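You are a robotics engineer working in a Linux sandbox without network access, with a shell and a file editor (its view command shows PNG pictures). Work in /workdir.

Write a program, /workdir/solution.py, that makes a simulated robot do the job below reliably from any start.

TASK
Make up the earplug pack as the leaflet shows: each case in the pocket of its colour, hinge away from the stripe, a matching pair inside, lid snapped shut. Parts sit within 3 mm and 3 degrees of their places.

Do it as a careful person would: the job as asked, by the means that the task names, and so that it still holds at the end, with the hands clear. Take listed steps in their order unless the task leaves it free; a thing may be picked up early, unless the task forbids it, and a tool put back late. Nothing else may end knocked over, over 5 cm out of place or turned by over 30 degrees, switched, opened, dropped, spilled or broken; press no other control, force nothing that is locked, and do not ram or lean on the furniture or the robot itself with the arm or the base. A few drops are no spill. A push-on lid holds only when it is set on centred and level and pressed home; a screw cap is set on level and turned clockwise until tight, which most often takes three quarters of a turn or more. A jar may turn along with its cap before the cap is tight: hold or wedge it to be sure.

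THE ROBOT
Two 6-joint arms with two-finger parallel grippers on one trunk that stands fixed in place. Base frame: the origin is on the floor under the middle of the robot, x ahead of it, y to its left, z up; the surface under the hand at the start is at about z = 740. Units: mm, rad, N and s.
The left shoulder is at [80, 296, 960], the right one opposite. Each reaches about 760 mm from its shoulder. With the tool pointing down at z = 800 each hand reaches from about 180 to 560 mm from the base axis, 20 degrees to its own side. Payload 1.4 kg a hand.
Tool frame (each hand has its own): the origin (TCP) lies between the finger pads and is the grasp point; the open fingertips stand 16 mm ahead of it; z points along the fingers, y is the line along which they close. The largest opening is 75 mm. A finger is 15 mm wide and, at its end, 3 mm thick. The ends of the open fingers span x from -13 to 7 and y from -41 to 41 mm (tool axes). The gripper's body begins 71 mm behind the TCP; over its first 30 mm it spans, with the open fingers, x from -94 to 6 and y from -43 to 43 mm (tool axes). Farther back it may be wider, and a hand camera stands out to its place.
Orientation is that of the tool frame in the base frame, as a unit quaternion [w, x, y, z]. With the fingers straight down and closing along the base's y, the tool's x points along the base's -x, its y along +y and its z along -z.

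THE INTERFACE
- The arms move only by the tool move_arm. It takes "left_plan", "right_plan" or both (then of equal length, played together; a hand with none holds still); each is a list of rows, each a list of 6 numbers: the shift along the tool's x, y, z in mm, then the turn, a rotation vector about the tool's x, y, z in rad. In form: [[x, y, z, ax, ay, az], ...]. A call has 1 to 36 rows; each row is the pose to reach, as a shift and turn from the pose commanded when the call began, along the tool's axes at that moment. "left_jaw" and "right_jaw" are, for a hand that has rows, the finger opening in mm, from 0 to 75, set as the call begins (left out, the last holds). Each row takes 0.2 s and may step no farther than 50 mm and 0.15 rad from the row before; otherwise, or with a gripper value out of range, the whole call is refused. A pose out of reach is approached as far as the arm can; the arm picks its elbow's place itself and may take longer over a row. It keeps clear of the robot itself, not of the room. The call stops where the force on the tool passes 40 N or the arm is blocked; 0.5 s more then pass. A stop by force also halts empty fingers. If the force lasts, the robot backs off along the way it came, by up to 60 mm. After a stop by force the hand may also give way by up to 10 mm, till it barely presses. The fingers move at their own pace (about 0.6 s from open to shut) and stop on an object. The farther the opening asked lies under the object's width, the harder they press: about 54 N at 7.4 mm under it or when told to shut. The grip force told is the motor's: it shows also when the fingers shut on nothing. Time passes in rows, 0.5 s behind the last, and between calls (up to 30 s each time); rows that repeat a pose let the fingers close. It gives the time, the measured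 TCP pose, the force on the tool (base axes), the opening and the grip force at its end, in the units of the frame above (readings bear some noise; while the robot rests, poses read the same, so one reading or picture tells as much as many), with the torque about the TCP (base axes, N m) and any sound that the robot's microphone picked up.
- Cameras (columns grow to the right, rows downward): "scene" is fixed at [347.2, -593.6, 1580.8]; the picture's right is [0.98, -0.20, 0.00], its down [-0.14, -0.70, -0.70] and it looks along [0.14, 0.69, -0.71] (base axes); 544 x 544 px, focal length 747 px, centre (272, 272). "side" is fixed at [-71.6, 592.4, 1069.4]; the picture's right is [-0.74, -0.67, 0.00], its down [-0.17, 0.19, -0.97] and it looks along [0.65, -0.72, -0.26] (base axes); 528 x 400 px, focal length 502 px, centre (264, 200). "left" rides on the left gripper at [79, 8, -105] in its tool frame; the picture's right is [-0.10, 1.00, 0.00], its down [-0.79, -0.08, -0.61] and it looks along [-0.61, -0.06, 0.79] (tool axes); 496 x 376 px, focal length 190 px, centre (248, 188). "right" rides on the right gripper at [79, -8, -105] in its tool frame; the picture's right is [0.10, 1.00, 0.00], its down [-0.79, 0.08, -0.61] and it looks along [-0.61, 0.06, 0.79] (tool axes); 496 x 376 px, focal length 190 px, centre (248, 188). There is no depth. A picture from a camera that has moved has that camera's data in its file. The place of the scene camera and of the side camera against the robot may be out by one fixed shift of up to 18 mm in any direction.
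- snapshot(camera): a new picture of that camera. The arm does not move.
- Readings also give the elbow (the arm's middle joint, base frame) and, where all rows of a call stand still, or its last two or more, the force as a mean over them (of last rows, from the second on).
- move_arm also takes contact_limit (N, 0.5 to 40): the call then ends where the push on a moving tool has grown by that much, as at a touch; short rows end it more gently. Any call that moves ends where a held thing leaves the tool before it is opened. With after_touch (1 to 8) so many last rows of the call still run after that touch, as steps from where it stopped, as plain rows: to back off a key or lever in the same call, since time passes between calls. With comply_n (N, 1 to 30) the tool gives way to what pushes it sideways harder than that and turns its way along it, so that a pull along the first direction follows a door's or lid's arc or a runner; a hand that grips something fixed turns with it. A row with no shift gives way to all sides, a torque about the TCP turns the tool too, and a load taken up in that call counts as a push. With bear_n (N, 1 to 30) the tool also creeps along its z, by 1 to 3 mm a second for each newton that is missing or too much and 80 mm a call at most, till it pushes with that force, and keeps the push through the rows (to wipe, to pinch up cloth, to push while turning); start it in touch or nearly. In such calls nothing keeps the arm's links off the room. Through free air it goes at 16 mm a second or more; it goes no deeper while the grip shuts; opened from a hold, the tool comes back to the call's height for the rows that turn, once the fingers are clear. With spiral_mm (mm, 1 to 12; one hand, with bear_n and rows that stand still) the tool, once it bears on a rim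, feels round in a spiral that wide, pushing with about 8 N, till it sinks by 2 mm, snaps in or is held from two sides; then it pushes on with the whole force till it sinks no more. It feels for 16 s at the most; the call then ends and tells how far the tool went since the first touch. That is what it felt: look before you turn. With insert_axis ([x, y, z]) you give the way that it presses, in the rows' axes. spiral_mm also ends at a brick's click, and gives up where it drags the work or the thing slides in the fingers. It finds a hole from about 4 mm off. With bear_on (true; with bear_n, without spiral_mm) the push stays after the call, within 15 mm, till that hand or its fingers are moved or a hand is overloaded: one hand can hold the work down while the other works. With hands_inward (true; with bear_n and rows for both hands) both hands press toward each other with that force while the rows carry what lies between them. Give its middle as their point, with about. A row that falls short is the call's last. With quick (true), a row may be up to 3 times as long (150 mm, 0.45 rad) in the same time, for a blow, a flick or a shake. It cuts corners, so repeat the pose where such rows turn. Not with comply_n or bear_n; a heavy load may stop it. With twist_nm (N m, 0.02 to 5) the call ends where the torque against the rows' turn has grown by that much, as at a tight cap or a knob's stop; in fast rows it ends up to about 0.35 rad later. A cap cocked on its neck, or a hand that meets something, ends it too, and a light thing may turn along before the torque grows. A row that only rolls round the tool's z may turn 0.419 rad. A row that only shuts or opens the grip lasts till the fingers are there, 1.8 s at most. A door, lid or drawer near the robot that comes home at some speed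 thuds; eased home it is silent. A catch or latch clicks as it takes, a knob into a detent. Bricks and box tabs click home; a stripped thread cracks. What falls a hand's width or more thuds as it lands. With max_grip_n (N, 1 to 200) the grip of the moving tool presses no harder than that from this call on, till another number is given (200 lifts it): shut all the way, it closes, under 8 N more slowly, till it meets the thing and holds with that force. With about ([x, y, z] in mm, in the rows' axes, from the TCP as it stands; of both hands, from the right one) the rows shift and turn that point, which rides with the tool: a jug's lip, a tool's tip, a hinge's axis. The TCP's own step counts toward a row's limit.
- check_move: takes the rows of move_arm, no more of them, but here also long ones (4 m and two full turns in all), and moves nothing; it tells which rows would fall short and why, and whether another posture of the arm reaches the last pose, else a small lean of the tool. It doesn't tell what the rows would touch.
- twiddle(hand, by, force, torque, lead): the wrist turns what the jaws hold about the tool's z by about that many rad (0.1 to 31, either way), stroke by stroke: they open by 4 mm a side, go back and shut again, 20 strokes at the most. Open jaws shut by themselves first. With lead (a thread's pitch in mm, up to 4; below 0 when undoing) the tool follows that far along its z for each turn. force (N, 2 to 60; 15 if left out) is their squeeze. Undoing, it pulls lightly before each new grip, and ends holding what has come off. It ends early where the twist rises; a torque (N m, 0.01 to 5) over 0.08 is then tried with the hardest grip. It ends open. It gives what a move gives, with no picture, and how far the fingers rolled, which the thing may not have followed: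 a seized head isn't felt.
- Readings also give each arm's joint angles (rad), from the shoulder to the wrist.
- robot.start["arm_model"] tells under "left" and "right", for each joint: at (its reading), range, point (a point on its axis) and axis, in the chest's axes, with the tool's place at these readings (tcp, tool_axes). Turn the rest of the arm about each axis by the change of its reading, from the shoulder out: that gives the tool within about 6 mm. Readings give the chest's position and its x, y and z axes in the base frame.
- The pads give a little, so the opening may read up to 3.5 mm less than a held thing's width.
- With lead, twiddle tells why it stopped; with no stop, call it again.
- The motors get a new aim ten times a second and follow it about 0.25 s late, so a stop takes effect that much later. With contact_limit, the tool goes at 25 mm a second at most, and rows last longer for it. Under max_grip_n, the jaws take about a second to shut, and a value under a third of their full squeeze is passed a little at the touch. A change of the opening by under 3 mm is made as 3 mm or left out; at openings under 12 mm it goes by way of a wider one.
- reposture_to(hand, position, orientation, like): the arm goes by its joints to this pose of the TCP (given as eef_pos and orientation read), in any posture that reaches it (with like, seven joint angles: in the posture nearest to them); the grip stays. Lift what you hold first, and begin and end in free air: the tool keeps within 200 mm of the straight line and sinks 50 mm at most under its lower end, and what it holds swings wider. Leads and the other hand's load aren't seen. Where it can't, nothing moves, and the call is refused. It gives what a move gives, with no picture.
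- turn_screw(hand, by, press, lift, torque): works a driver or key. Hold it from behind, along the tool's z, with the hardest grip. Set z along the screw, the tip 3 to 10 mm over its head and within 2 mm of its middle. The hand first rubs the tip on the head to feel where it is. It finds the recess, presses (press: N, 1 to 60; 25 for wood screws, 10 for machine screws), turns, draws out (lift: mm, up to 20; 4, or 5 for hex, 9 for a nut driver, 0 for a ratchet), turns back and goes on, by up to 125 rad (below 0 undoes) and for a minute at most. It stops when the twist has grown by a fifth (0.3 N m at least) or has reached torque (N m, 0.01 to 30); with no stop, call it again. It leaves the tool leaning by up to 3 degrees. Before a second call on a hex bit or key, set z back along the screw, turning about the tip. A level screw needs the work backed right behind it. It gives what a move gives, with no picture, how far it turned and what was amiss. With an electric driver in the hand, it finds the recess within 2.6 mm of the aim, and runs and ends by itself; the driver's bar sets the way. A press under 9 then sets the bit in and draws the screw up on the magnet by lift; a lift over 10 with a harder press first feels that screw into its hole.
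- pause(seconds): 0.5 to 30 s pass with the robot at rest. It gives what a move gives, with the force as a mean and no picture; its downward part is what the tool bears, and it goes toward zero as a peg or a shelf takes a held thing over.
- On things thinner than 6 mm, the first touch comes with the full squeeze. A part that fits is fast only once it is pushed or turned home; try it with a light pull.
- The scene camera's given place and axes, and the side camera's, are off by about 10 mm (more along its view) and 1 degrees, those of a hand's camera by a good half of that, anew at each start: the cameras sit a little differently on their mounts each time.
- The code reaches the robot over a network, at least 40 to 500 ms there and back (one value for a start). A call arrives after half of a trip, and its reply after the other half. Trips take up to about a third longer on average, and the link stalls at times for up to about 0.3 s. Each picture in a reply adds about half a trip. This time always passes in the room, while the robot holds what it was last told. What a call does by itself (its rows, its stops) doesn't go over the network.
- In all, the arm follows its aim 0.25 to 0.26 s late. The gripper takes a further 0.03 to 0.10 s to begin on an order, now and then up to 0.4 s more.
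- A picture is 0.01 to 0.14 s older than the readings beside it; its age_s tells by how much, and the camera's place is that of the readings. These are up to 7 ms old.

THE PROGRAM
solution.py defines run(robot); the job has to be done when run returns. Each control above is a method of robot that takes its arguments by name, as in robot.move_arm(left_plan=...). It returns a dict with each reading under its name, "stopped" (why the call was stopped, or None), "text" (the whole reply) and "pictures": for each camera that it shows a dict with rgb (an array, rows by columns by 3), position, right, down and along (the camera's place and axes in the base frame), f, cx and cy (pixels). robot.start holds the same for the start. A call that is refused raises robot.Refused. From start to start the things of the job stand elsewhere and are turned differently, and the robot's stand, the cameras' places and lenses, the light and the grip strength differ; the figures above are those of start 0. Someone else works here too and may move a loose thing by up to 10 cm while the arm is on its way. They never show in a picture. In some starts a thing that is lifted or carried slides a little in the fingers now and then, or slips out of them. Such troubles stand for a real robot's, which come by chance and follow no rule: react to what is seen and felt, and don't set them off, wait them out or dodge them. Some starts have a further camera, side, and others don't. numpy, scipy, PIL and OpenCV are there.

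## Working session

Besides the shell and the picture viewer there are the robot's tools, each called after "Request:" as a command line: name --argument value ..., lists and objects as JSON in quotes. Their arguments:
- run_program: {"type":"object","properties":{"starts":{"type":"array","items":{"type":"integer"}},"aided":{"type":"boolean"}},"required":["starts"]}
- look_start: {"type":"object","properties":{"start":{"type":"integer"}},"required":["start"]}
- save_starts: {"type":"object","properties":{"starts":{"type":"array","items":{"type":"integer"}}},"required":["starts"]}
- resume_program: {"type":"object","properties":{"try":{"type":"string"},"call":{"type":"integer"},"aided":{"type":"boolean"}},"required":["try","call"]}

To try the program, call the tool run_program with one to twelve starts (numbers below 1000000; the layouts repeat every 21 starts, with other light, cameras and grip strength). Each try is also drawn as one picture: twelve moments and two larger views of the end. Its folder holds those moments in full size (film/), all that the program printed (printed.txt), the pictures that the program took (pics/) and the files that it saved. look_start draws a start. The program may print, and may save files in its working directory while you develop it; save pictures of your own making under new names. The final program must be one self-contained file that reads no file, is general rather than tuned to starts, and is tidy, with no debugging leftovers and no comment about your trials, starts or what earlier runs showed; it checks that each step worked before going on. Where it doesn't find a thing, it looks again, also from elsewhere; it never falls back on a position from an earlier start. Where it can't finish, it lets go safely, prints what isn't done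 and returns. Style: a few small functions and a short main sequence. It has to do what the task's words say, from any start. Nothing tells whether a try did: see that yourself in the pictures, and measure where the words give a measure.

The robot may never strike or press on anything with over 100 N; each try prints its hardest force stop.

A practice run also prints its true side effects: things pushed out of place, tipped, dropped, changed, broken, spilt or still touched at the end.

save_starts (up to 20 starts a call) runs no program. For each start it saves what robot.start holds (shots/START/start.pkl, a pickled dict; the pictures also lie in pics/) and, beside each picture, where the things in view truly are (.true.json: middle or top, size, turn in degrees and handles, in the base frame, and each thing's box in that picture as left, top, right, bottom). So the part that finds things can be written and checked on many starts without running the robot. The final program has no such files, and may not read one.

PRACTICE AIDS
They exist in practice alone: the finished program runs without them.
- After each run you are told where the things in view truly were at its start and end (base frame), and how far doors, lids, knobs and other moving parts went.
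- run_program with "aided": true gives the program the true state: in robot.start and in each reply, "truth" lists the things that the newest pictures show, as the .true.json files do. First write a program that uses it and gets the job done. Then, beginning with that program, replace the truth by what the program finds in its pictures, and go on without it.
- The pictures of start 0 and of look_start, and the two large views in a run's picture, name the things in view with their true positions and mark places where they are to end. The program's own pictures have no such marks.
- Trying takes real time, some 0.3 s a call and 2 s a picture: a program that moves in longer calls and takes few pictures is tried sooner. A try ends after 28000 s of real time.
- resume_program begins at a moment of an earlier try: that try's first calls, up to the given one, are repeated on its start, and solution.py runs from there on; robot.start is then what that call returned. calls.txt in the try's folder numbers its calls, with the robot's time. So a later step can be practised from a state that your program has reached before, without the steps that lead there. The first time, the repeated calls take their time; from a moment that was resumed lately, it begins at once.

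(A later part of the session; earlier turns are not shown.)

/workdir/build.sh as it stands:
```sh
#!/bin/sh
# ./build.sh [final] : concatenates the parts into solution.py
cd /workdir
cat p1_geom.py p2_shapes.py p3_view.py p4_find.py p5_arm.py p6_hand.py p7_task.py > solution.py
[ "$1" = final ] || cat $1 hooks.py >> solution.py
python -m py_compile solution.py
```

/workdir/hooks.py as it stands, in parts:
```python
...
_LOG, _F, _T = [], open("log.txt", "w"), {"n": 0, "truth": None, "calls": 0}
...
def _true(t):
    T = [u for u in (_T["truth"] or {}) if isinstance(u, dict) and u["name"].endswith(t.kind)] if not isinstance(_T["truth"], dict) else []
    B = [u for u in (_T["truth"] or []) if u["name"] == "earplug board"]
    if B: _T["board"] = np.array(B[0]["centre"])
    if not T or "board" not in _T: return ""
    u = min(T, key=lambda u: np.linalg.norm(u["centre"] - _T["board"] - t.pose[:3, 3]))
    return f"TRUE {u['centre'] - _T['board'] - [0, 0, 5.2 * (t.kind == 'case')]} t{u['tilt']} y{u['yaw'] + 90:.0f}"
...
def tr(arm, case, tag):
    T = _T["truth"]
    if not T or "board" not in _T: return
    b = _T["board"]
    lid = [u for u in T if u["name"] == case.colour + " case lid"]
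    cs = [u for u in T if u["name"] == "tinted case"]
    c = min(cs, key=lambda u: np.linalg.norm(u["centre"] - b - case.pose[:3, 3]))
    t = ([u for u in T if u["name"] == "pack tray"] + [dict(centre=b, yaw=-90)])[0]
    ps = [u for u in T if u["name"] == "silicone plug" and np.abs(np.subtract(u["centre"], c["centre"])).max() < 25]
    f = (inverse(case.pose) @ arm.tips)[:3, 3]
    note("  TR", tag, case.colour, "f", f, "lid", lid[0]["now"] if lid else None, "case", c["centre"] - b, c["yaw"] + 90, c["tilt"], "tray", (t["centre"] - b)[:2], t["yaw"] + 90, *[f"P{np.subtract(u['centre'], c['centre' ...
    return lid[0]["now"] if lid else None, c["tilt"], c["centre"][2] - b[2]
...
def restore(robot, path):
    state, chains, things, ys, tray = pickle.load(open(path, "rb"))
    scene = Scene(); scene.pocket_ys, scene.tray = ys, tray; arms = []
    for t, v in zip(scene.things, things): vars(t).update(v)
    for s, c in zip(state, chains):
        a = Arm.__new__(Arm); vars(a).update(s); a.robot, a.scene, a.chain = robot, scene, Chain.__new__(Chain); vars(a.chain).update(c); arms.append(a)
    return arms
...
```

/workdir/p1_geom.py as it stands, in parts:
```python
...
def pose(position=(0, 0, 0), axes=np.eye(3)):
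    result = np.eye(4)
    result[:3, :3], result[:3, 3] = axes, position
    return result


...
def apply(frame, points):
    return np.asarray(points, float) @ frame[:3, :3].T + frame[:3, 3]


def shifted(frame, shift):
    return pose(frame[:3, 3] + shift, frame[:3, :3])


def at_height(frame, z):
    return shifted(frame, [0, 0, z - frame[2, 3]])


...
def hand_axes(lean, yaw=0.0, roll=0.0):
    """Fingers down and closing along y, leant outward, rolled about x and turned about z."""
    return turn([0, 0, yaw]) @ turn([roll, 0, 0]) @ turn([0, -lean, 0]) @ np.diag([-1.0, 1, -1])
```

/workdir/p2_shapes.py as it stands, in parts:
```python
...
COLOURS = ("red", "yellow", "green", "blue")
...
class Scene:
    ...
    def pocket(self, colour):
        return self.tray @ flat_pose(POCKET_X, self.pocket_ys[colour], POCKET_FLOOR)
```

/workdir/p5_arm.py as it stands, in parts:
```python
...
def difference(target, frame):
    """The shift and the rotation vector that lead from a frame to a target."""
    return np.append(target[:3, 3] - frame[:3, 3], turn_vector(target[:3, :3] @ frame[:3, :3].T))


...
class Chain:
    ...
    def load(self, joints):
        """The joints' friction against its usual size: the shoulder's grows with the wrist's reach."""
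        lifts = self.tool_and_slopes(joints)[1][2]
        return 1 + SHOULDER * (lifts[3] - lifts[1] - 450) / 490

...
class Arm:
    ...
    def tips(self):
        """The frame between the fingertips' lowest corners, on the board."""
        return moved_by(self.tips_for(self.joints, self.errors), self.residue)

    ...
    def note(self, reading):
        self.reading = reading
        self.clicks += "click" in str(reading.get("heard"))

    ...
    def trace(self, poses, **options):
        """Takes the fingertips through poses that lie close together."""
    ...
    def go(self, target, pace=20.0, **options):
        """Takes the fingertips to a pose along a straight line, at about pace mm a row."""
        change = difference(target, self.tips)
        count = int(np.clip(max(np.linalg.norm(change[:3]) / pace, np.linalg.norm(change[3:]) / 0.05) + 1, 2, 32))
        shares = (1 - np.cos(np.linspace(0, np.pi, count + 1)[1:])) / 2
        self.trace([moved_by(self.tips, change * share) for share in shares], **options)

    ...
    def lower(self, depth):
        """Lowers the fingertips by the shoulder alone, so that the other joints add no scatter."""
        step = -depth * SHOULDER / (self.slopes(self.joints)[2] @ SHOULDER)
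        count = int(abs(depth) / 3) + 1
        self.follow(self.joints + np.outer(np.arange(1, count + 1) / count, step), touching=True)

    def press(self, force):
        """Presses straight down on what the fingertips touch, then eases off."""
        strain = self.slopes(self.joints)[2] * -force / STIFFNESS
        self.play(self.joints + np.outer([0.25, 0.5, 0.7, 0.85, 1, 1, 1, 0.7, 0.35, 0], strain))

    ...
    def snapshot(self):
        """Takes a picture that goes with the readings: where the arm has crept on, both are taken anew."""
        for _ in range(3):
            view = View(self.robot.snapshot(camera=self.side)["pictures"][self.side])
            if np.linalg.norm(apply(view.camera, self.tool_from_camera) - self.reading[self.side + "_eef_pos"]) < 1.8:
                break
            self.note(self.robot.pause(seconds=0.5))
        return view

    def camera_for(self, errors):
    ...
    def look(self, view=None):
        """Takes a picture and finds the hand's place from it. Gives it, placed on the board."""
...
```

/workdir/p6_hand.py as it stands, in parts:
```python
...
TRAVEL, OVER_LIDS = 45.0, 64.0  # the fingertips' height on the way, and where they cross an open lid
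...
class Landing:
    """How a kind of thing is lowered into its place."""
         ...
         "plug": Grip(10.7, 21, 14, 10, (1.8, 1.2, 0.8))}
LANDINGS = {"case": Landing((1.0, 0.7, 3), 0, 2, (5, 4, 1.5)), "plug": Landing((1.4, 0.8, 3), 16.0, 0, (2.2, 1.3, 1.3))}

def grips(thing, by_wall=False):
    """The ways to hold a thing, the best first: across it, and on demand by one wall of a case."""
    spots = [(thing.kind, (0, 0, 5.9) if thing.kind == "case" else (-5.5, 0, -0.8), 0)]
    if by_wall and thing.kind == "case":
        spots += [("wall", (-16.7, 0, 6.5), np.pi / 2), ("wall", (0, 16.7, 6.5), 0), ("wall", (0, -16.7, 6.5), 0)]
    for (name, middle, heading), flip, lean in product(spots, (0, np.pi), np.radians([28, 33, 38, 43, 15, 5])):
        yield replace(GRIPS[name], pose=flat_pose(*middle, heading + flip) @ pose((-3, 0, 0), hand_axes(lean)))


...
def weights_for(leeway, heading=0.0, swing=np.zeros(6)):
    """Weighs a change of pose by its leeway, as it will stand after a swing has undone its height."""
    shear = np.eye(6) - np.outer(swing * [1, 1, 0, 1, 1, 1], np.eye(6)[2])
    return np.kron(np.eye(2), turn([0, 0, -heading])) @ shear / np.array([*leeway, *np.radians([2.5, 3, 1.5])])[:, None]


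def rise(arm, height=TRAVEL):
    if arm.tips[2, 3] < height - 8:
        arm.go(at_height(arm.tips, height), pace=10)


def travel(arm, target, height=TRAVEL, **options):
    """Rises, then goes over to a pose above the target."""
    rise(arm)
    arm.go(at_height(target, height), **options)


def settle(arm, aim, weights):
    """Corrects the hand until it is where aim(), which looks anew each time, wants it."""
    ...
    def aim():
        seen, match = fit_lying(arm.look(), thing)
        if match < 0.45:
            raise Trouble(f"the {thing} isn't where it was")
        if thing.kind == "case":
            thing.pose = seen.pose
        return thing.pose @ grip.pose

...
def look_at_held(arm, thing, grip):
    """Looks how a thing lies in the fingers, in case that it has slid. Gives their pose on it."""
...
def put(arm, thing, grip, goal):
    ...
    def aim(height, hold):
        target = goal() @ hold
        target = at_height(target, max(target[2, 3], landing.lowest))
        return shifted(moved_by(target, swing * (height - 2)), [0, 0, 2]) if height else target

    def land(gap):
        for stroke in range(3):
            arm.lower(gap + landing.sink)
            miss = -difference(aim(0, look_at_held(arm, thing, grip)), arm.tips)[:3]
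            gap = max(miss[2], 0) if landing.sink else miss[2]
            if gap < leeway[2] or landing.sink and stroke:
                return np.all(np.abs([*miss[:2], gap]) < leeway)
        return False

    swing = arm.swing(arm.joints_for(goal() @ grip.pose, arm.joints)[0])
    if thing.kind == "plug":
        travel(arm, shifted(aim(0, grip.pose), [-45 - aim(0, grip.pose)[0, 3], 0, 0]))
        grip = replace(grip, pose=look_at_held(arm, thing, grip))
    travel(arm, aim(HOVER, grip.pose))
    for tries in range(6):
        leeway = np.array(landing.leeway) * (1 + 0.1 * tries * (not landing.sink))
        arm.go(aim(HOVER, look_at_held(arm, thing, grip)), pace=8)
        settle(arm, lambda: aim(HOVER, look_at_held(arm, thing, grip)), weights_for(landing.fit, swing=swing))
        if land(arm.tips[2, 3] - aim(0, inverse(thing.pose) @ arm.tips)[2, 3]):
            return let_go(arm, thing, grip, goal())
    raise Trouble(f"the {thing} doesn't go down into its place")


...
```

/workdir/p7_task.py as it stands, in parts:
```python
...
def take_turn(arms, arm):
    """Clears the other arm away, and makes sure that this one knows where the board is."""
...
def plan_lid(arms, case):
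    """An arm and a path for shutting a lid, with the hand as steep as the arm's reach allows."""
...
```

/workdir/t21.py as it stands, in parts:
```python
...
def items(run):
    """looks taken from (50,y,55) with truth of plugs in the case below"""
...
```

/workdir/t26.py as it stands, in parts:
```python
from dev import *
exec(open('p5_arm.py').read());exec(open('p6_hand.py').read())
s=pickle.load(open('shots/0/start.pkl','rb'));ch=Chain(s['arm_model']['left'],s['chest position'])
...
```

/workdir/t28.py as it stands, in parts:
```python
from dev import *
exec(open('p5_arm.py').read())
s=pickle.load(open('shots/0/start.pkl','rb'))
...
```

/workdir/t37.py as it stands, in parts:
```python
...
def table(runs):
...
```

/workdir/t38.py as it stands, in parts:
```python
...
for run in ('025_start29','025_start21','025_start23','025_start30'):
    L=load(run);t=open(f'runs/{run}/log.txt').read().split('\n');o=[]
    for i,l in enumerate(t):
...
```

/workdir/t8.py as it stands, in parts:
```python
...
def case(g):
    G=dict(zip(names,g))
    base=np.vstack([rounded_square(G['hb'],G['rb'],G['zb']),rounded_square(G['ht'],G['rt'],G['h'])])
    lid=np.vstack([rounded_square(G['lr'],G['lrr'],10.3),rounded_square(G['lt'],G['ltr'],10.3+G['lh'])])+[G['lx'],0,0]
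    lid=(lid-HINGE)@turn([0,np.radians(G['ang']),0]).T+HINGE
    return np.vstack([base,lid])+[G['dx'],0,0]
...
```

```bash
cd /workdir && python - <<'E'
s=open('p6_hand.py').read()
s=s.replace('''        for stroke in range(3):
            arm.lower(gap + landing.sink)
            miss = -difference(aim(0, look_at_held(arm, thing, grip)), arm.tips)[:3]
            gap = max(miss[2], 0) if landing.sink else miss[2]
            if gap < leeway[2] or landing.sink and stroke:
                return np.all(np.abs([*miss[:2], gap]) < leeway)
        return False
''','''        for _ in range(3):
            arm.lower(gap + landing.sink)
            *aside, gap = -difference(aim(0, look_at_held(arm, thing, grip)), arm.tips)[:3]
            if gap < leeway[2]:
                break
        return np.all(np.abs([*aside, gap]) < leeway)
''')
s=s.replace("(1 + 0.1 * tries * (not landing.sink))","(1 + 0.1 * tries)")
s=s.replace("Landing((1.0, 0.7, 3), 0, 2, (5, 4, 1.5))","Landing((1.0, 0.7, 3), 0, 2, (2.2, 2.0, 2.1))")
s=s.replace("(0, 0, 5.9) if thing","(0, 0, 6.5) if thing")
open('p6_hand.py','w').write(s)
s=open('p5_arm.py').read()
s=s.replace('''            if np.linalg.norm(apply(view.camera, self.tool_from_camera) - self.reading[self.side + "_eef_pos"]) < 1.8:
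                break
            self.note(self.robot.pause(seconds=0.5))
        return view''','''            read = np.array(self.reading[self.side + "_eef_pos"])
            if np.linalg.norm(apply(view.camera, self.tool_from_camera) - read) < 1.8:
                break
            self.note(self.robot.pause(seconds=0.5))
            if np.linalg.norm(self.reading[self.side + "_eef_pos"] - read) < 0.6:
                break
        return view''')
open('p5_arm.py','w').write(s)
E
cat > t42.py <<'E'
"""yaw of each plug in the cases at the milestones of a run"""
from show import *
import re
def course(run):
    L=load(run);t=open(f'runs/{run}/log.txt').read().split('\n');marks=[];n=0
    for l in t:
        m=re.match(r' *(\d+) ',l)
        if m: n=int(m.group(1))
        if 'PLUGS' in l: marks.append((n,'p'))
        if l.startswith('  TR shut') : marks.append((n,'L'))
    B=[np.array(u['centre']) for d in L for u in d.get('truth') or [] if u['name']=='earplug board'][0]
    rows={}
    for j,(n,k) in enumerate(marks):
        for d in [d for d in L if 'look' in d and n-3<=d['look']<=n]:
            T=d['truth']
            for c in [u for u in T if u['name']=='tinted case']:
                cb=np.array(c['centre'])-B
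                if abs(cb[0]-35)>4 or abs(cb[1])>90: continue
                ps=sorted(((*np.subtract(u['centre'],c['centre'])[1::-1],u['yaw']+90,u['tilt']) for u in T if u['name']=='silicone plug' and np.abs(np.subtract(u['centre'],c['centre'])[:2]).max()<15),reverse=True)
                for p in ps: rows.setdefault((-int(round((cb[1]+82.5)/55)),p[0]<0),{})[j]=p
    print(run,''.join(k for _,k in marks))
    for key in sorted(rows):
        r=rows[key];e=r[max(r)];b=r[min(r)]
        print('  ',' '.join(f'{r[j][2]:2.0f}' if j in r else ' .' for j in range(len(marks))),f'  x{b[1]:.0f}>{e[1]:.0f} y{b[0]:.0f}>{e[0]:.0f} r{e[3]}')
for r in sys.argv[1:]: course(r)
E
python t42.py 025_start2{0,1,2,3,4,5}
```

```text
025_start20 ppppppppLLLL
    0 -1 -1 -1 -1 -1 -1 -1 -1 -1 -1  0   x-3>-3 y1>2 r45
    .  0  0  0  0  0  0  0  0  1  1  1   x1>2 y-10>-9 r0
    .  . -1 -1 -1 -1 -1 -1 -1  0  0  1   x-3>-2 y8>8 r0
    .  .  .  2  2  2  2  2  3  6  6  7   x-3>-2 y-7>-6 r0
    .  .  .  .  0  0  0  0  0  0  0  1   x-3>-3 y9>8 r0
    .  .  .  .  .  0  0  0  1  3  4  4   x-1>0 y-7>-6 r0
    .  .  .  .  .  .  2  2  3  3  3  4   x-3>-3 y9>8 r0
    .  .  .  .  .  .  .  0  1  3  3  3   x-1>0 y-7>-7 r0
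025_start21 ppppppppLLLL
    3  2  2  2  2  2  2  2  3  3  3  3   x-2>-2 y6>7 r0
    .  0  0  0  0  0  0  0  0  0  0  0   x-2>-2 y-9>-8 r0
    .  .  0  0  0  0  0  0  1  1  1  1   x-2>-3 y8>7 r0
    .  .  .  0  0  0  0  0  2  2  2  2   x-1>-2 y-7>-7 r0
    .  .  .  .  1  0  0  0  1  1  1  1   x1>1 y2>4 r45
    .  .  .  .  .  0  0  0  1  0  0  0   x-3>-2 y-10>-10 r0
    .  .  .  .  .  . -1 -1 -1  0  2  3   x-3>-2 y8>8 r0
    .  .  .  .  .  .  .  0  0  1  3  4   x-3>-2 y-6>-6 r0
025_start22 ppppppppLLLL
    4  4  4  4  4  4  4  4  3  3  3  3   x-1>-1 y7>7 r0
    . -1 -1 -1 -1 -1 -1 -1 -3 -3 -3 -3   x-3>-3 y-9>-8 r0
    .  .  1  1  1  1  1  1  2  2  2  2   x-3>-3 y9>8 r0
    .  .  .  0  0  0  0  0  2  2  2  2   x-1>-1 y-6>-7 r0
    .  .  .  .  0  0  0  0  0  1  1  1   x-2>-2 y7>7 r0
    .  .  .  .  .  1  1  1  2  5  6  6   x-1>-1 y-6>-6 r0
    .  .  .  .  .  .  0  0  1  2  3  4   x-2>-2 y6>7 r0
    .  .  .  .  .  .  .  0 -1 -2 -1  0   x-1>-1 y-9>-7 r0
025_start23 pppppppppLLLL
    1  1  1  1  1  1  1  1  1  1  1  1  1   x-3>-2 y7>6 r0
    .  0  0  0  0  0  0  0 -2 -1 -1 -1 -1   x-1>0 y-8>-9 r0
    .  .  0  0  0  0  0  0  1  1  0  0  0   x-3>-3 y5>10 r0
    .  .  .  1  1  1  1  1  1  1  1  1  1   x-2>-2 y-8>-8 r0
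    .  .  .  .  0  0  0  0  1  1  1  1  1   x-3>-2 y9>8 r0
    .  .  .  .  .  .  0  0  1  2  2  2  2   x-1>-1 y-7>-7 r0
    .  .  .  .  .  .  .  0  0  0  0  0  0   x-3>-4 y7>10 r0
    .  .  .  .  .  .  .  . -1  0 -1 -1  0   x-2>-2 y-9>-8 r0
025_start24 ppppppppLLLL
    3  3  3  3  3  3  3  3  2  2  2  2   x-1>-1 y7>7 r0
    .  0  0  0  0  0  0  0  2  2  2  2   x-2>-2 y-7>-7 r0
    .  .  2  2  2  2  2  2  2  3  3  3   x-3>-2 y7>8 r0
    .  .  .  0  0  0  0  0  1  2  2  2   x-2>-1 y-7>-7 r0
    .  .  .  .  0  1  1  1  1  2  3  3   x-1>-2 y8>9 r0
    .  .  .  .  . -2 -2 -2 -2 -2 -2 -2   x-4>-2 y-9>-9 r0
    .  .  .  .  .  . -1 -1  0  1  1  1   x-3>-3 y7>7 r0
    .  .  .  .  .  .  . -2 -1 -1 -1 -1   x0>0 y-8>-9 r0
025_start25 ppppppppLLLL
   -2 -2 -2 -2 -2 -2 -2  0  2  2  2  2   x1>0 y7>7 r0
    .  0  0  0  0  0  0  0  2  2  2  2   x-1>-1 y-7>-6 r0
    .  .  0  0  0  0  0 -1  1  2  2  2   x-1>-1 y6>5 r0
    .  .  . -1 -1 -1 -1  0  0  0  0  0   x-2>-2 y-9>-9 r0
    .  .  .  .  2 -1 -1  4  5  5  5  5   x-2>-2 y2>5 r0
    .  .  .  .  .  3  3  5  6  6  5  5   x-3>-2 y-6>-7 r0
    .  .  .  .  .  .  2  0  0  0  0 -1   x-3>-3 y9>9 r0
    .  .  .  .  .  .  . -7 -6 -5 -4 -5   x-2>-2 y-8>-8 r0
```

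```bash
cd /workdir && cat > t43.py <<'E'
from t37 import *
T=table(sys.argv[1:])
T=[t for t in T if 14.2<t['z']<17.6 and not t['a'][4]]
g=lambda f:np.array([f(t) for t in T],float)
for k in (1,2):
    m=g(lambda t:t['k']==k)>0
    for n,f in dict(hy=lambda t:t['hy'],b=lambda t:t['b'][3],b_hy=lambda t:t['b'][3]-t['hy'],a_hy=lambda t:t['a'][3]-t['hy'],a_b=lambda t:t['a'][3]-t['b'][3],e_a=lambda t:t['e'][3]-t['a'][3],bx=lambda t:t['b'][0],bz=lambda t:t['b'][2],dx=lambda t:t['a'][0]-t['b'][0],by=lambda t:t['b'][1],dy=lambda t:t['a'][1]-t['b'][1]).items():
        v=g(f)[m];print(f'{n} {v.mean():.2f}±{v.std():.2f}',end='  ')
    print(m.sum())
for t in T:
    if abs(t['a'][3]-t['hy'])>1.9: print(t['f'],t['n'],t['k'],'z%.1f hy%.1f'%(t['z'],t['hy']),np.array(t['b']),np.array(t['a']))
E
python t43.py 025
```

```text
hy -0.05±0.20  b -0.03±0.95  b_hy 0.02±1.00  a_hy 0.83±1.55  a_b 0.81±1.57  e_a 1.06±1.90  bx 0.22±1.22  bz 5.84±1.06  dx -2.25±1.17  by 7.28±0.91  dy 0.03±0.73  32
hy -0.06±0.20  b -0.19±0.84  b_hy -0.14±0.83  a_hy 0.14±1.56  a_b 0.28±1.35  e_a 0.67±2.09  bx 0.00±1.13  bz 6.03±0.96  dx -1.69±0.62  by -8.03±1.04  dy 0.06±1.05  36
025_start20 294 1 z15.9 hy-0.1 [ 0.  8.  6.  1. 13.] [-3.  9.  3.  2.  0.]
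025_start22 172 1 z15.2 hy-0.2 [ 1.  8.  5. -1. 12.] [-1.  7.  3.  4.  0.]
025_start24 149 1 z15.8 hy-0.2 [ 1.  8.  5.  2. 13.] [-1.  7.  3.  3.  0.]
025_start24 199 1 z16.6 hy-0.3 [ 0.  6.  6. -1. 13.] [-3.  7.  3.  2.  0.]
025_start25 132 1 z14.6 hy-0.0 [ 1.  7.  4. -2. 13.] [ 1.  7.  3. -2.  0.]
025_start25 259 2 z16.8 hy0.1 [ -1. -10.   7.  -1.  13.] [-3. -6.  3.  3.  0.]
025_start25 280 1 z15.8 hy0.0 [ 1.  8.  7.  0. 12.] [-3.  9.  3.  2.  0.]
025_start26 274 2 z16.9 hy0.0 [ 1. -8.  7. -1. 12.] [-2. -8.  3. -2.  0.]
025_start27 192 1 z15.5 hy0.1 [-1.  8.  4. -1. 12.] [-2.  8.  3.  4.  0.]
025_start27 285 2 z17.1 hy0.4 [-2. -7.  7. -2. 12.] [-3. -7.  3. -2.  0.]
025_start27 350 2 z15.7 hy-0.2 [ 0. -9.  6.  1. 12.] [-1. -9.  3.  3.  0.]
025_start28 115 1 z15.4 hy-0.1 [ 0.  9.  5.  0. 13.] [-2.  8.  3.  3.  0.]
025_start28 163 1 z16.8 hy-0.3 [ 0.  6.  6.  0. 13.] [-2.  8.  3.  4.  0.]
025_start28 259 2 z14.4 hy-0.2 [ 0. -9.  5.  0. 12.] [-2. -9.  3.  4.  0.]
025_start30 278 2 z17.3 hy-0.1 [  1. -10.   8.   0.  12.] [-1. -7.  3.  4.  0.]
025_start31 165 2 z15.0 hy-0.2 [ 0. -9.  5. -1. 12.] [-1. -9.  3. -3.  0.]
```

```bash
cd /workdir && cat e13.py; for s in 20 22 21; do grep -B1 -m1 "^SHUT_CASE" runs/025_start$s/log.txt; done; tail -5 runs/025_start22/calls.txt | cut -c1-200; sed -n '/^SHUT_CASE red/,/^INSPECT/p' runs/025_start22/log.txt | cut -c1-150
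```

```text
def run(robot):
    arms = restore(robot, "/workdir/runs/025_start29/state348.pkl")
    L = pickle.load(open("/workdir/runs/025_start29/log.pkl", "rb"))
    a = arms[0]; a.reading = robot.start
    a.aim = a.chain.tool([d for d in L if d.get("n") == 354][0]["cmd"][-1])
    cmd = [d for d in L if d.get("n") == 356][0]["cmd"]
    _T["board"] = np.array([510., 30, 751])
    case = a.scene.cases["yellow"]
    a.look(); tr(a, case, "start")
    for lo, hi in zip([0, 5, 7, 9, 11, 13, 15, 17, 19, 21, 23, 25, 27], [5, 7, 9, 11, 13, 15, 17, 19, 21, 23, 25, 27, 30]):
        a.play(cmd[lo:hi]); a.look(); tr(a, case, hi)
CHECKPOINT 324
SHUT_CASE red
CHECKPOINT 372
SHUT_CASE red
CHECKPOINT 317
SHUT_CASE red
464 770.5 s move_arm
465 770.7 s snapshot
466 773.3 s move_arm
467 773.4 s snapshot
468 777.5 s move_arm
SHUT_CASE red
FILL_CASE red
SEAT_CASE red
 373 r 18r (-175.0,-314.8,178.8|r0.0 p10.2 y-0.2) dq[-506 -999 1012  139 -145 -482] miss[ 0  3 -4  4  0 -4] w14.5 F[ 1  0 -1] 
SHUT_LID left red case
 374 l 25r (102.2,82.4,54.9|r0.5 p29.1 y-0.3) dq[  548  1292 -1514   -87   221   439] miss[ -2 -14  -4   0  -1   0] w13.7 F[ 8 -4  0] 
 376 pause 
 377 look (97.4,85.8,46.8|r1.0 p28.0 y-0.1) jump[-4.7  3.4 -8.1] sh 0.95 chi 2.2 tray[0.2 0. ] c1.3
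 378 l 8r (106.2,81.3,24.3|r0.0 p29.9 y-0.2) dq[  -1    0  106 -146   -2   -2] miss[ -1  -8  22 -17   0  -2] w13.7 F[ 6 -3  0] 
 379 look (106.7,81.1,24.7|r-0.0 p30.0 y-0.2) jump[ 0.5 -0.2  0.5] sh 0.95 chi 0.8 tray[ 0.2 -0. ] c1.3
 380 l 8r (105.3,81.9,11.1|r-0.1 p30.1 y-0.2) dq[  0  -8  64 -56   1   0] miss[  0   2 -11  11   1   0] w13.7 F[ 3 -1 -1] 
 381 look (105.0,81.9,10.5|r-0.0 p30.0 y-0.2) jump[-0.3 -0.  -0.5] sh 0.93 chi 1.0 tray[ 0.1 -0.1] c1.3
 382 l 6r (105.0,81.9,12.5|r-0.0 p30.0 y-0.2) dq[ 0 -4  0  0  3 -2] miss[ 0 -2  4 -6  3 -2] w13.7 F[-4  2 -1] 
 383 look (105.1,81.8,12.6|r-0.0 p30.0 y-0.2) jump[ 0.1 -0.   0. ] sh 0.95 chi 0.8 tray[ 0.1 -0.1] c1.2
 384 l 30r (31.1,81.9,22.4|r0.0 p30.6 y-0.0) dq[  68 -374  693 -305   31   63] miss[ 0 -2  5  6 -6  0] w13.7 F[-3  2  0] 
 385 l 10r (31.4,82.9,22.0|r0.0 p30.6 y0.1) dq[0 0 0 0 0 0] miss[ 2  0 -2  2  0  0] w13.7 F[-2  2  1] {'heard': 'click'}
 386 l 7r (32.7,82.2,26.1|r-0.2 p31.0 y0.1) dq[  0 -16   0   0   0   0] miss[ 0 -8  0  0  0  0] w13.7 F[ 1 -1 -1] 
 387 l 8r (24.9,80.7,54.2|r-0.0 p31.0 y0.1) dq[  8 -72  13  61   3   7] miss[-3 -5 10 -7 -4 -2] w13.7 F[ 4 -3  1] 
INSPECT red case
SHUT_CASE red
FILL_CASE red
SEAT_CASE red
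  TR confirm_case red f [-25.8 -47.   55.8] lid -0.0 case [35. 82.  9.] 0.0 0 tray [29.  0.] 0.0 P[-3. -8.  3.]-3,0 P[-1.  7.  3.]3,0
CHECKPOINT 454
CONFIRM_CASE yellow
INSPECT yellow case
```

```bash
cd /workdir && cat > e15.py <<'E'

def yaws(arm, tag):
    arm.look(); T = _T["truth"]
    ps = sorted((u for u in T if u["name"] == "silicone plug"), key=lambda u: -u["centre"][1])
    print(f"{tag:8s} t{arm.reading['clock']:.0f}", " ".join(f"{u['centre'][0]-545:.0f},{u['centre'][1]:.0f}:{u['yaw']+90:.0f}" for u in ps))
def run(robot):
    arms = restore(robot, "/workdir/runs/025_start22/state372.pkl")
    scene = arms[0].scene
    case = scene.cases["yellow"]; case.pose = scene.pocket("yellow")
    arm, path = plan_lid(arms, case)
    def aim():
        arm.look(); return path[0]
    rise(arm, OVER_LIDS + 3); travel(arm, path[0], OVER_LIDS, opening=14)
    yaws(arm, "before")
    arm.go(shifted(aim(), [1, 0, 10]), pace=8); arm.go(aim(), pace=4); settle(arm, aim, weights_for((2, 2, 2)))
    yaws(arm, "ready")
    arm.trace(path[1:14], touching=True); yaws(arm, "half")
    for k in range(4):
        arm.note(robot.pause(seconds=10)); yaws(arm, "hold")
    arm.trace(path[14:], touching=True); yaws(arm, "swept")
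    arm.press(8); yaws(arm, "pressed")
    arm.lower(-8); arm.go(shifted(arm.tips, [-8, 0, 28]), pace=8); yaws(arm, "up")
    for k in range(2):
        arm.note(robot.pause(seconds=20)); yaws(arm, "wait")
E
./build.sh e15.py
```

```text
(no output)
```

Request:
resume_program --try "025_start22" --call 372 --aided true

```text
start 22: the program ran to its end; ended at 715 s after 35 calls; force stops 0; side effects: none; picture: runs/028_start22/film.png
truly, at the start (base frame, mm): tinted case middle [535.0, 145.0, 756.0], turned -90.0 degrees; silicone plug middle [438.0, -128.0, 766.0], turned -90.0 degrees; silicone plug middle [438.0, 136.0, 766.0], turned -90.0 degrees; tinted case middle [535.0, -255.0, 756.0], turned -90.0 degrees; silicone plug middle [438.0, 40.0, 766.0], turned -90.0 degrees; silicone plug middle [438.0, -224.0, 766.0], turned -90.0 degrees; tinted case middle [535.0, 215.0, 756.0], turned -90.0 degrees; silicone plug middle [438.0, 88.0, 766.0], turned -90.0 degrees; silicone plug middle [438.0, -80.0, 766.0], turned -90.0 degrees; tinted case middle [535.0, -185.0, 756.0], turned -90.0 degrees; silicone plug middle [438.0, -176.0, 766.0], turned -90.0 degrees; silicone plug middle [438.0, 184.0, 766.0], turned -90.0 degrees; yellow pyjama top middle [479.0, -666.0, 768.0], its own corners (two of the hem, then the upper outer ends) [[417.0, -648.0, 742.0], [446.0, -736.0, 742.0], [476.0, -763.0, 741.0], [436.0, -583.0, 741.0]], the middle of its top edge [582.0, -689.0, 754.0], 21% lying open; red case lid middle [571.0, 145.0, 767.0], turned to 146.3 degrees (shut 0.0, open 170.0); green case lid middle [571.0, 215.0, 767.0], turned to 146.3 degrees (shut 0.0, open 170.0); earplug board middle [510.0, -20.0, 751.0], turned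 -90.0 degrees
truly, at the end (base frame, mm): tinted case middle [544.0, 63.0, 760.0], turned -88.0 degrees; silicone plug middle [541.0, 55.0, 763.0], turned -91.0 degrees; silicone plug middle [543.0, 71.0, 763.0], turned -86.0 degrees; tinted case middle [543.0, 7.0, 760.0], turned -90.0 degrees; silicone plug middle [540.0, 16.0, 763.0], turned -89.0 degrees; silicone plug middle [542.0, 1.0, 763.0], turned -89.0 degrees; tinted case middle [545.0, -48.0, 760.0], turned -90.0 degrees; silicone plug middle [542.0, -41.0, 763.0], turned -90.0 degrees; silicone plug middle [543.0, -54.0, 763.0], turned -88.0 degrees; tinted case middle [545.0, -103.0, 760.0], turned -90.0 degrees; silicone plug middle [543.0, -112.0, 763.0], turned -90.0 degrees; silicone plug middle [542.0, -97.0, 763.0], turned -90.0 degrees; yellow case lid middle [543.0, 7.0, 770.0], turned to -0.0 degrees (shut 0.0, open 170.0); pack tray middle [539.0, -20.0, 755.0], turned -90.0 degrees; earplug board middle [510.0, -20.0, 751.0], turned -90.0 degrees; green case lid middle [581.0, -48.0, 771.0], turned to 147.7 degrees (shut 0.0, open 170.0)
truly, parts that move: red case lid turns from 0 (shut) to 170 (open) degrees: 146.3 at the start, 146.3 to 148 on the way, 148 at the end; green case lid turns from 0 (shut) to 170 (open) degrees: 146.3 at the start, 146.3 to 147.7 on the way, 147.7 at the end; yellow case lid turns from 0 (shut) to 170 (open) degrees: 146.3 at the start, -0 to 147 on the way, -0 at the end; blue case lid turns from 0 (shut) to 170 (open) degrees: 146.3 at the start, 146.3 to 148.3 on the way, 148.3 at the end
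before   t602 -1,70:4 -3,54:-1 -4,16:1 -2,1:0 -2,-41:0 -1,-54:1 -2,-97:0 -1,-112:0
ready    t610 -1,70:4 -3,54:-1 -4,16:1 -2,1:0 -2,-41:0 -1,-54:1 -2,-97:0 -1,-112:0
half     t614 -2,71:4 -4,55:-1 -5,16:1 -2,0:0 -3,-41:0 -2,-54:2 -3,-97:0 -2,-112:0
hold     t625 -2,71:4 -4,55:-1 -5,16:1 -2,1:0 -3,-41:0 -2,-54:2 -3,-97:0 -2,-112:0
hold     t636 -2,71:4 -4,55:-1 -5,16:1 -2,1:1 -3,-41:0 -2,-54:2 -3,-97:0 -2,-112:0
hold     t647 -2,71:4 -4,55:-1 -5,16:1 -2,1:1 -3,-41:0 -2,-54:2 -3,-97:0 -2,-112:0
hold     t658 -2,71:4 -4,55:-1 -5,16:1 -2,1:1 -3,-41:0 -2,-54:2 -3,-97:0 -2,-112:0
swept    t664 -2,71:4 -4,55:-1 -5,16:1 -3,1:0 -3,-41:0 -2,-54:2 -3,-97:0 -2,-112:0
pressed  t668 -2,71:4 -4,55:-1 -5,16:1 -3,1:1 -3,-41:0 -2,-54:2 -3,-97:0 -2,-112:0
up       t672 -2,71:4 -4,55:-1 -5,16:1 -3,1:1 -3,-41:0 -2,-54:2 -3,-97:0 -2,-112:0
wait     t694 -2,71:4 -4,55:-1 -5,16:1 -3,1:1 -3,-41:0 -2,-54:2 -3,-97:0 -2,-112:0
wait     t715 -2,71:4 -4,55:-1 -5,16:1 -3,1:1 -3,-41:0 -2,-54:2 -3,-97:0 -2,-112:0
```

```bash
cd /workdir && cat > t44.py <<'E'
"""per lid closing: how the open cases' plugs turned, with what the lid did"""
from show import *
import re
for run in sys.argv[1:]:
    L=load(run);B=[np.array(u['centre']) for d in L for u in d.get('truth') or [] if u['name']=='earplug board'][0]
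    for i,d in enumerate(L):
        if 'cmd' in d and len(d['cmd'])>20 and 20<d['tips'][0,3]<42 and 17<d['tips'][2,3]<32 and d['w']<17:
            a=[l for l in L[:i] if 'look' in l][-1];b=[l for l in L[i:] if 'look' in l][:2]
            pres=[e for e in L[i:] if 'cmd' in e and e['n']<b[0]['look']]
            P=lambda l:[u for u in l['truth'] if u['name']=='silicone plug']
            o=[]
            for u in sorted(P(a),key=lambda u:-u['centre'][1]):
                m=[v for l in b for v in P(l) if abs(v['centre'][1]-u['centre'][1])<4]
                if m and u['centre'][1]<B[1]+d['tips'][1,3]+20: o.append(f"{m[0]['yaw']-u['yaw']:2.0f}")
            tr=lambda l:[np.subtract(u['centre'],B)[:2] for u in l['truth'] if u['name']=='pack tray']
            print(run[4:],d['n'],d['side'][0],f"y{d['tips'][1,3]:4.0f} z{d['tips'][2,3]:.1f} lean{np.degrees(np.arcsin(-d['tips'][2,0])):.0f}",''.join(('C' if 'click' in e['text'] else '-') for e in pres if len(e['cmd'])in(10,30)).ljust(4),f"tray{a['tray'][0,3]:.1f}>{b[1]['tray'][0,3]:.1f}",' '.join(o))
E
python t44.py 025_start2{0,1,2,3,4,5,7} 025_start30
```

```text
start20 332 l y  82 z21.6 lean30 C    tray0.1>-0.3  0  0  0  1  0  1  1  1
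start20 350 l y  28 z22.8 lean30 --   tray-0.7>-0.6  0  1  0  1  0  0
start20 367 l y  28 z22.0 lean30 -C   tray-0.8>-0.7  0  1  0  0  0  1
start20 395 l y -28 z23.1 lean38 -C   tray-0.8>-0.7  0  1  0  0
start20 410 r y -82 z21.9 lean35 C-   tray-0.6>0.1  1  0
start21 331 l y  84 z22.0 lean30 C    tray0.3>-0.2  1  0  1  2  1  1  0  0
start21 345 l y  28 z21.0 lean30 C    tray-0.1>-0.6  0  0  0 -1  1  1
start21 363 l y -28 z20.6 lean31 C    tray-0.4>-0.6  0  0  2  2
start21 377 r y -82 z22.7 lean47 -C   tray-0.6>-0.5  1  1
start22 384 l y  82 z22.4 lean31 -C   tray0.0>-0.6 -1 -2  1  2  0  1  1 -1
start22 407 l y  28 z22.7 lean39 C    tray-0.8>-0.8  0  0  1  3  1 -1
start22 423 r y -27 z22.1 lean34 -C-  tray-0.7>-0.6  0  1  1  1
start22 440 r y -81 z23.3 lean31 -C   tray-0.6>-0.8  1  1
start23 332 l y  83 z20.1 lean30 C    tray0.1>-0.2  0  1  0  0  0  1  0  1
start23 346 l y  28 z21.6 lean30 -C   tray-0.5>-0.5 -1  0  0  0  0 -1
start23 365 l y -27 z22.4 lean35 -C   tray-0.7>-0.6  0  0  0  0
start23 386 r y -82 z23.7 lean42 -C-  tray-0.7>-0.5  0  1
start24 357 l y  81 z21.9 lean30 -C   tray0.4>-0.2 -1  2  0  1  0  0  1  1
start24 374 l y  28 z21.8 lean35 C    tray-0.4>-0.5  1  1  1  0  1  0
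start24 388 l y -28 z24.1 lean43 -C   tray-0.6>-0.6  1  0  0  0
start24 403 r y -81 z22.1 lean34 C-   tray-0.6>-0.8  0  0
start25 317 l y  82 z22.3 lean39 -C   tray0.2>-0.3  2  2  2  0  1  1  0  1
start25 332 r y  27 z21.6 lean35 C-   tray-0.2>-0.2  1  0  0  0  0  1
start25 346 r y -27 z22.6 lean30 -C   tray-0.3>-0.7  0 -1  0  1
start25 361 r y -82 z21.5 lean30 -C   tray-0.8>-0.7 -1 -1
start27 366 l y  82 z23.4 lean30 -C   tray0.4>-0.3  0  0  1  0  1  1  0  0
start27 383 l y  27 z23.9 lean30 -C   tray-0.0>-0.6  0  0  1  0  0  0
start27 400 r y -28 z22.2 lean42 -C   tray-0.5>-0.5  0 -1  0 -1
start27 435 r y -84 z21.4 lean35 C-   tray-0.5>-0.5 -1 -1
start30 356 l y  83 z22.4 lean31 C    tray0.6>0.0  1  1  0  1  0  1  0  0
start30 372 l y  29 z22.2 lean35 C    tray0.1>-0.7  1  0  0  0  0  0
start30 396 l y -29 z21.7 lean43 C    tray-0.2>-0.4 -2 -2  0 -1
start30 412 r y -81 z23.9 lean35 -C-  tray-0.2>-0.7  0  0
```

```bash
cd /workdir
cat > e15.py <<'E'

def yaws(arm, tag):
    arm.look(); T = _T["truth"]
    now = {u["centre"][1]: u["yaw"] + 90 for u in T if u["name"] == "silicone plug"}
    last = _T.setdefault("last", {}); o = []
    for y, v in sorted(now.items(), reverse=True):
        k = [k for k in last if abs(k - y) < 4]
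        if k and v != last[k[0]]: o.append(f"{y:.0f}:{v - last[k[0]]:+.0f}")
        last[k[0] if k else y] = v
    if o: print(tag, *o, end=" | ")
def run(robot):
    arms = restore(robot, STATE)
    scene = arms[0].scene
    for colour in COLOURS:
        case = scene.cases[colour]; case.pose = scene.pocket(colour)
        arm, path = plan_lid(arms, case)
        def aim():
            arm.look(); return path[0]
        rise(arm, OVER_LIDS + 3); travel(arm, path[0], OVER_LIDS, opening=14)
        arm.go(shifted(aim(), [1, 0, 10]), pace=8); arm.go(aim(), pace=4); settle(arm, aim, weights_for((2, 2, 2)))
        print("\n", colour, end=" "); yaws(arm, "ready"); clicks = arm.clicks
        for a, b in ((1, 8), (8, 14), (14, 20), (20, 27)):
            arm.trace(path[a:b], touching=True); yaws(arm, f"to{b}")
        for force in (7, 11, 16):
            if arm.clicks == clicks: arm.press(force); yaws(arm, f"press{force}")
        arm.lower(-8); arm.go(shifted(arm.tips, [-8, 0, 28]), pace=8); yaws(arm, "up")
        case.lid = 0
STATE = "/workdir/runs/025_start22/state372.pkl"
E
./build.sh e15.py
```

```text
(no output)
```

Request:
resume_program --try "025_start22" --call 372 --aided true

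```text
start 22: the program ran to its end; ended at 735 s after 96 calls; force stops 0; side effects: none; picture: runs/029_start22/film.png
truly, at the start (base frame, mm): tinted case middle [535.0, 145.0, 756.0], turned -90.0 degrees; silicone plug middle [438.0, -128.0, 766.0], turned -90.0 degrees; silicone plug middle [438.0, 136.0, 766.0], turned -90.0 degrees; tinted case middle [535.0, -255.0, 756.0], turned -90.0 degrees; silicone plug middle [438.0, 40.0, 766.0], turned -90.0 degrees; silicone plug middle [438.0, -224.0, 766.0], turned -90.0 degrees; tinted case middle [535.0, 215.0, 756.0], turned -90.0 degrees; silicone plug middle [438.0, 88.0, 766.0], turned -90.0 degrees; silicone plug middle [438.0, -80.0, 766.0], turned -90.0 degrees; tinted case middle [535.0, -185.0, 756.0], turned -90.0 degrees; silicone plug middle [438.0, -176.0, 766.0], turned -90.0 degrees; silicone plug middle [438.0, 184.0, 766.0], turned -90.0 degrees; yellow pyjama top middle [479.0, -666.0, 768.0], its own corners (two of the hem, then the upper outer ends) [[417.0, -648.0, 742.0], [446.0, -736.0, 742.0], [476.0, -763.0, 741.0], [436.0, -583.0, 741.0]], the middle of its top edge [582.0, -689.0, 754.0], 21% lying open; red case lid middle [571.0, 145.0, 767.0], turned to 146.3 degrees (shut 0.0, open 170.0); green case lid middle [571.0, 215.0, 767.0], turned to 146.3 degrees (shut 0.0, open 170.0); earplug board middle [510.0, -20.0, 751.0], turned -90.0 degrees
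truly, at the end (base frame, mm): tinted case middle [545.0, 62.0, 760.0], turned -90.0 degrees; silicone plug middle [542.0, 54.0, 763.0], turned -92.0 degrees; silicone plug middle [544.0, 69.0, 763.0], turned -86.0 degrees; tinted case middle [543.0, 7.0, 760.0], turned -90.0 degrees; silicone plug middle [541.0, 15.0, 763.0], turned -88.0 degrees; silicone plug middle [542.0, 0.0, 763.0], turned -86.0 degrees; tinted case middle [544.0, -47.0, 760.0], turned -90.0 degrees; silicone plug middle [541.0, -40.0, 763.0], turned -88.0 degrees; silicone plug middle [542.0, -52.0, 763.0], turned -84.0 degrees; tinted case middle [544.0, -102.0, 760.0], turned -90.0 degrees; silicone plug middle [542.0, -110.0, 763.0], turned -91.0 degrees; silicone plug middle [542.0, -95.0, 763.0], turned -87.0 degrees; blue case lid middle [544.0, -102.0, 770.0], turned to -0.0 degrees (shut 0.0, open 170.0); green case lid middle [543.0, -47.0, 770.0], turned to -0.0 degrees (shut 0.0, open 170.0); pack tray middle [539.0, -20.0, 755.0], turned -90.0 degrees; earplug board middle [510.0, -20.0, 751.0], turned -90.0 degrees
truly, parts that move: red case lid turns from 0 (shut) to 170 (open) degrees: 146.3 at the start, -0 to 147.4 on the way, -0 at the end; green case lid turns from 0 (shut) to 170 (open) degrees: 146.3 at the start, -0 to 147.4 on the way, -0 at the end; blue case lid turns from 0 (shut) to 170 (open) degrees: 148.3 at the start, -0 to 148.7 on the way, -0 at the end; yellow case lid turns from 0 (shut) to 170 (open) degrees: 147 at the start, -0 to 147.3 on the way, -0 at the end

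 red to8 70:-1 54:-1 16:+1 0:+2 -41:+1 -54:+2 -97:+1 -112:-1 | to27 69:+1 -41:-1 | 
 yellow to8 15:-1 -41:+1 -54:+1 -112:-1 | to14 15:+1 0:+1 | 
 green to8 0:+1 -40:+2 -53:+3 -97:+1 | to14 -40:-1 -53:-2 | to20 -40:-1 | to27 -40:+1 -52:+1 | 
 blue to8 -111:+1 | to14 -96:+1 |
```

```bash
cd /workdir && cat > e16.py <<'E'

def yaws(arm, tag):
    arm.look(); T = _T["truth"]
    now = {u["centre"][1]: u["yaw"] + 90 for u in T if u["name"] == "silicone plug"}
    last = _T.setdefault("last", {}); o = []
    for y, v in sorted(now.items(), reverse=True):
        k = [k for k in last if abs(k - y) < 4]
        if k and v != last[k[0]]: o.append(f"{y:.0f}:{v - last[k[0]]:+.0f}")
        last[k[0] if k else y] = v
    print(f"{tag}(z{arm.tips[2,3]:.1f},{len(now)},tray{arm.scene.tray[0,3]:.1f})", *o, end=" | ")
def run(robot):
    arms = restore(robot, STATE)
    scene = arms[0].scene
    arm = take_turn(arms, arms[0])
    spot = pose((2, 20, 0), hand_axes(np.radians(25)))
    travel(arm, spot, opening=14); yaws(arm, "start")
    for k in range(4):
        arm.go(at_height(spot, 16), pace=8); arm.look()
        arm.lower(arm.tips[2, 3] - 7); yaws(arm, "touch")
        arm.lower(-8); arm.note(robot.pause(seconds=5)); yaws(arm, "up")
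    print()
    arm.go(at_height(spot, 16), pace=8); arm.look()
    arm.lower(arm.tips[2, 3] - 7); yaws(arm, "touch")
    for k in range(3):
        arm.press(7); yaws(arm, "press")
    for k in range(3):
        arm.note(robot.pause(seconds=20)); yaws(arm, "hold")
    print()
    for way in (-4, 4, -4, 4):
        arm.go(shifted(arm.tips, [way, 0, -1.5]), pace=1); yaws(arm, "slide")
    arm.lower(-8); rise(arm)
STATE = "/workdir/runs/025_start22/state372.pkl"
E
./build.sh e16.py
```

```text
(no output)
```

Request:
resume_program --try "025_start22" --call 372 --aided true

```text
start 22: the program ran to its end; ended at 744 s after 57 calls; force stops 0; side effects: none; picture: runs/030_start22/film.png
truly, at the start (base frame, mm): tinted case middle [535.0, 145.0, 756.0], turned -90.0 degrees; silicone plug middle [438.0, -128.0, 766.0], turned -90.0 degrees; silicone plug middle [438.0, 136.0, 766.0], turned -90.0 degrees; tinted case middle [535.0, -255.0, 756.0], turned -90.0 degrees; silicone plug middle [438.0, 40.0, 766.0], turned -90.0 degrees; silicone plug middle [438.0, -224.0, 766.0], turned -90.0 degrees; tinted case middle [535.0, 215.0, 756.0], turned -90.0 degrees; silicone plug middle [438.0, 88.0, 766.0], turned -90.0 degrees; silicone plug middle [438.0, -80.0, 766.0], turned -90.0 degrees; tinted case middle [535.0, -185.0, 756.0], turned -90.0 degrees; silicone plug middle [438.0, -176.0, 766.0], turned -90.0 degrees; silicone plug middle [438.0, 184.0, 766.0], turned -90.0 degrees; yellow pyjama top middle [479.0, -666.0, 768.0], its own corners (two of the hem, then the upper outer ends) [[417.0, -648.0, 742.0], [446.0, -736.0, 742.0], [476.0, -763.0, 741.0], [436.0, -583.0, 741.0]], the middle of its top edge [582.0, -689.0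, 754.0], 21% lying open; red case lid middle [571.0, 145.0, 767.0], turned to 146.3 degrees (shut 0.0, open 170.0); green case lid middle [571.0, 215.0, 767.0], turned to 146.3 degrees (shut 0.0, open 170.0); earplug board middle [510.0, -20.0, 751.0], turned -90.0 degrees
truly, at the end (base frame, mm): tinted case middle [546.0, 62.0, 760.0], turned -88.0 degrees; silicone plug middle [543.0, 54.0, 763.0], turned -91.0 degrees; silicone plug middle [545.0, 69.0, 763.0], turned -84.0 degrees; tinted case middle [545.0, 6.0, 760.0], turned -89.0 degrees; silicone plug middle [542.0, 15.0, 763.0], turned -88.0 degrees; silicone plug middle [544.0, 0.0, 763.0], turned -87.0 degrees; tinted case middle [547.0, -48.0, 760.0], turned -90.0 degrees; silicone plug middle [544.0, -41.0, 763.0], turned -89.0 degrees; silicone plug middle [545.0, -55.0, 763.0], turned -86.0 degrees; tinted case middle [546.0, -104.0, 760.0], turned -90.0 degrees; silicone plug middle [545.0, -112.0, 763.0], turned -91.0 degrees; silicone plug middle [544.0, -97.0, 763.0], turned -88.0 degrees; earplug board middle [510.0, -20.0, 751.0], turned -90.0 degrees; pack tray middle [541.0, -21.0, 755.0], turned -90.0 degrees; yellow case lid middle [581.0, 7.0, 771.0], turned to 147.5 degrees (shut 0.0, open 170.0); green case lid middle [582.0, -48.0, 771.0], turned to 147.4 degrees (shut 0.0, open 170.0)
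truly, parts that move: red case lid turns from 0 (shut) to 170 (open) degrees: 146.3 at the start, 146.3 to 147.4 on the way, 147.4 at the end; green case lid turns from 0 (shut) to 170 (open) degrees: 146.3 at the start, 146.3 to 147.4 on the way, 147.4 at the end; blue case lid turns from 0 (shut) to 170 (open) degrees: 148.3 at the start, 148.3 to 148.3 on the way, 148.3 at the end; yellow case lid turns from 0 (shut) to 170 (open) degrees: 147 at the start, 147 to 147.5 on the way, 147.5 at the end
start(z44.6,8,tray-0.2) | touch(z12.6,8,tray-0.2) | up(z14.2,8,tray-0.2) | touch(z9.0,8,tray-0.2) | up(z12.5,8,tray-0.2) | touch(z9.0,8,tray-0.2) | up(z17.6,8,tray-0.2) | touch(z9.3,8,tray-0.2) | up(z19.1,8,tray-0.2) | 
touch(z9.9,8,tray-0.2) | press(z8.9,8,tray-0.2) 70:+1 16:+1 0:+1 -54:+1 -97:+1 | press(z8.9,8,tray-0.2) | press(z8.9,8,tray-0.2) | hold(z9.3,8,tray-0.1) | hold(z9.5,8,tray-0.1) | hold(z9.6,8,tray-0.1) | 
slide(z9.8,8,tray-0.1) | slide(z9.0,8,tray-0.1) | slide(z7.5,8,tray-0.2) 70:+1 0:+2 | slide(z7.6,8,tray0.4) -41:+1 -55:+2 -97:+1 -112:-1 |
```

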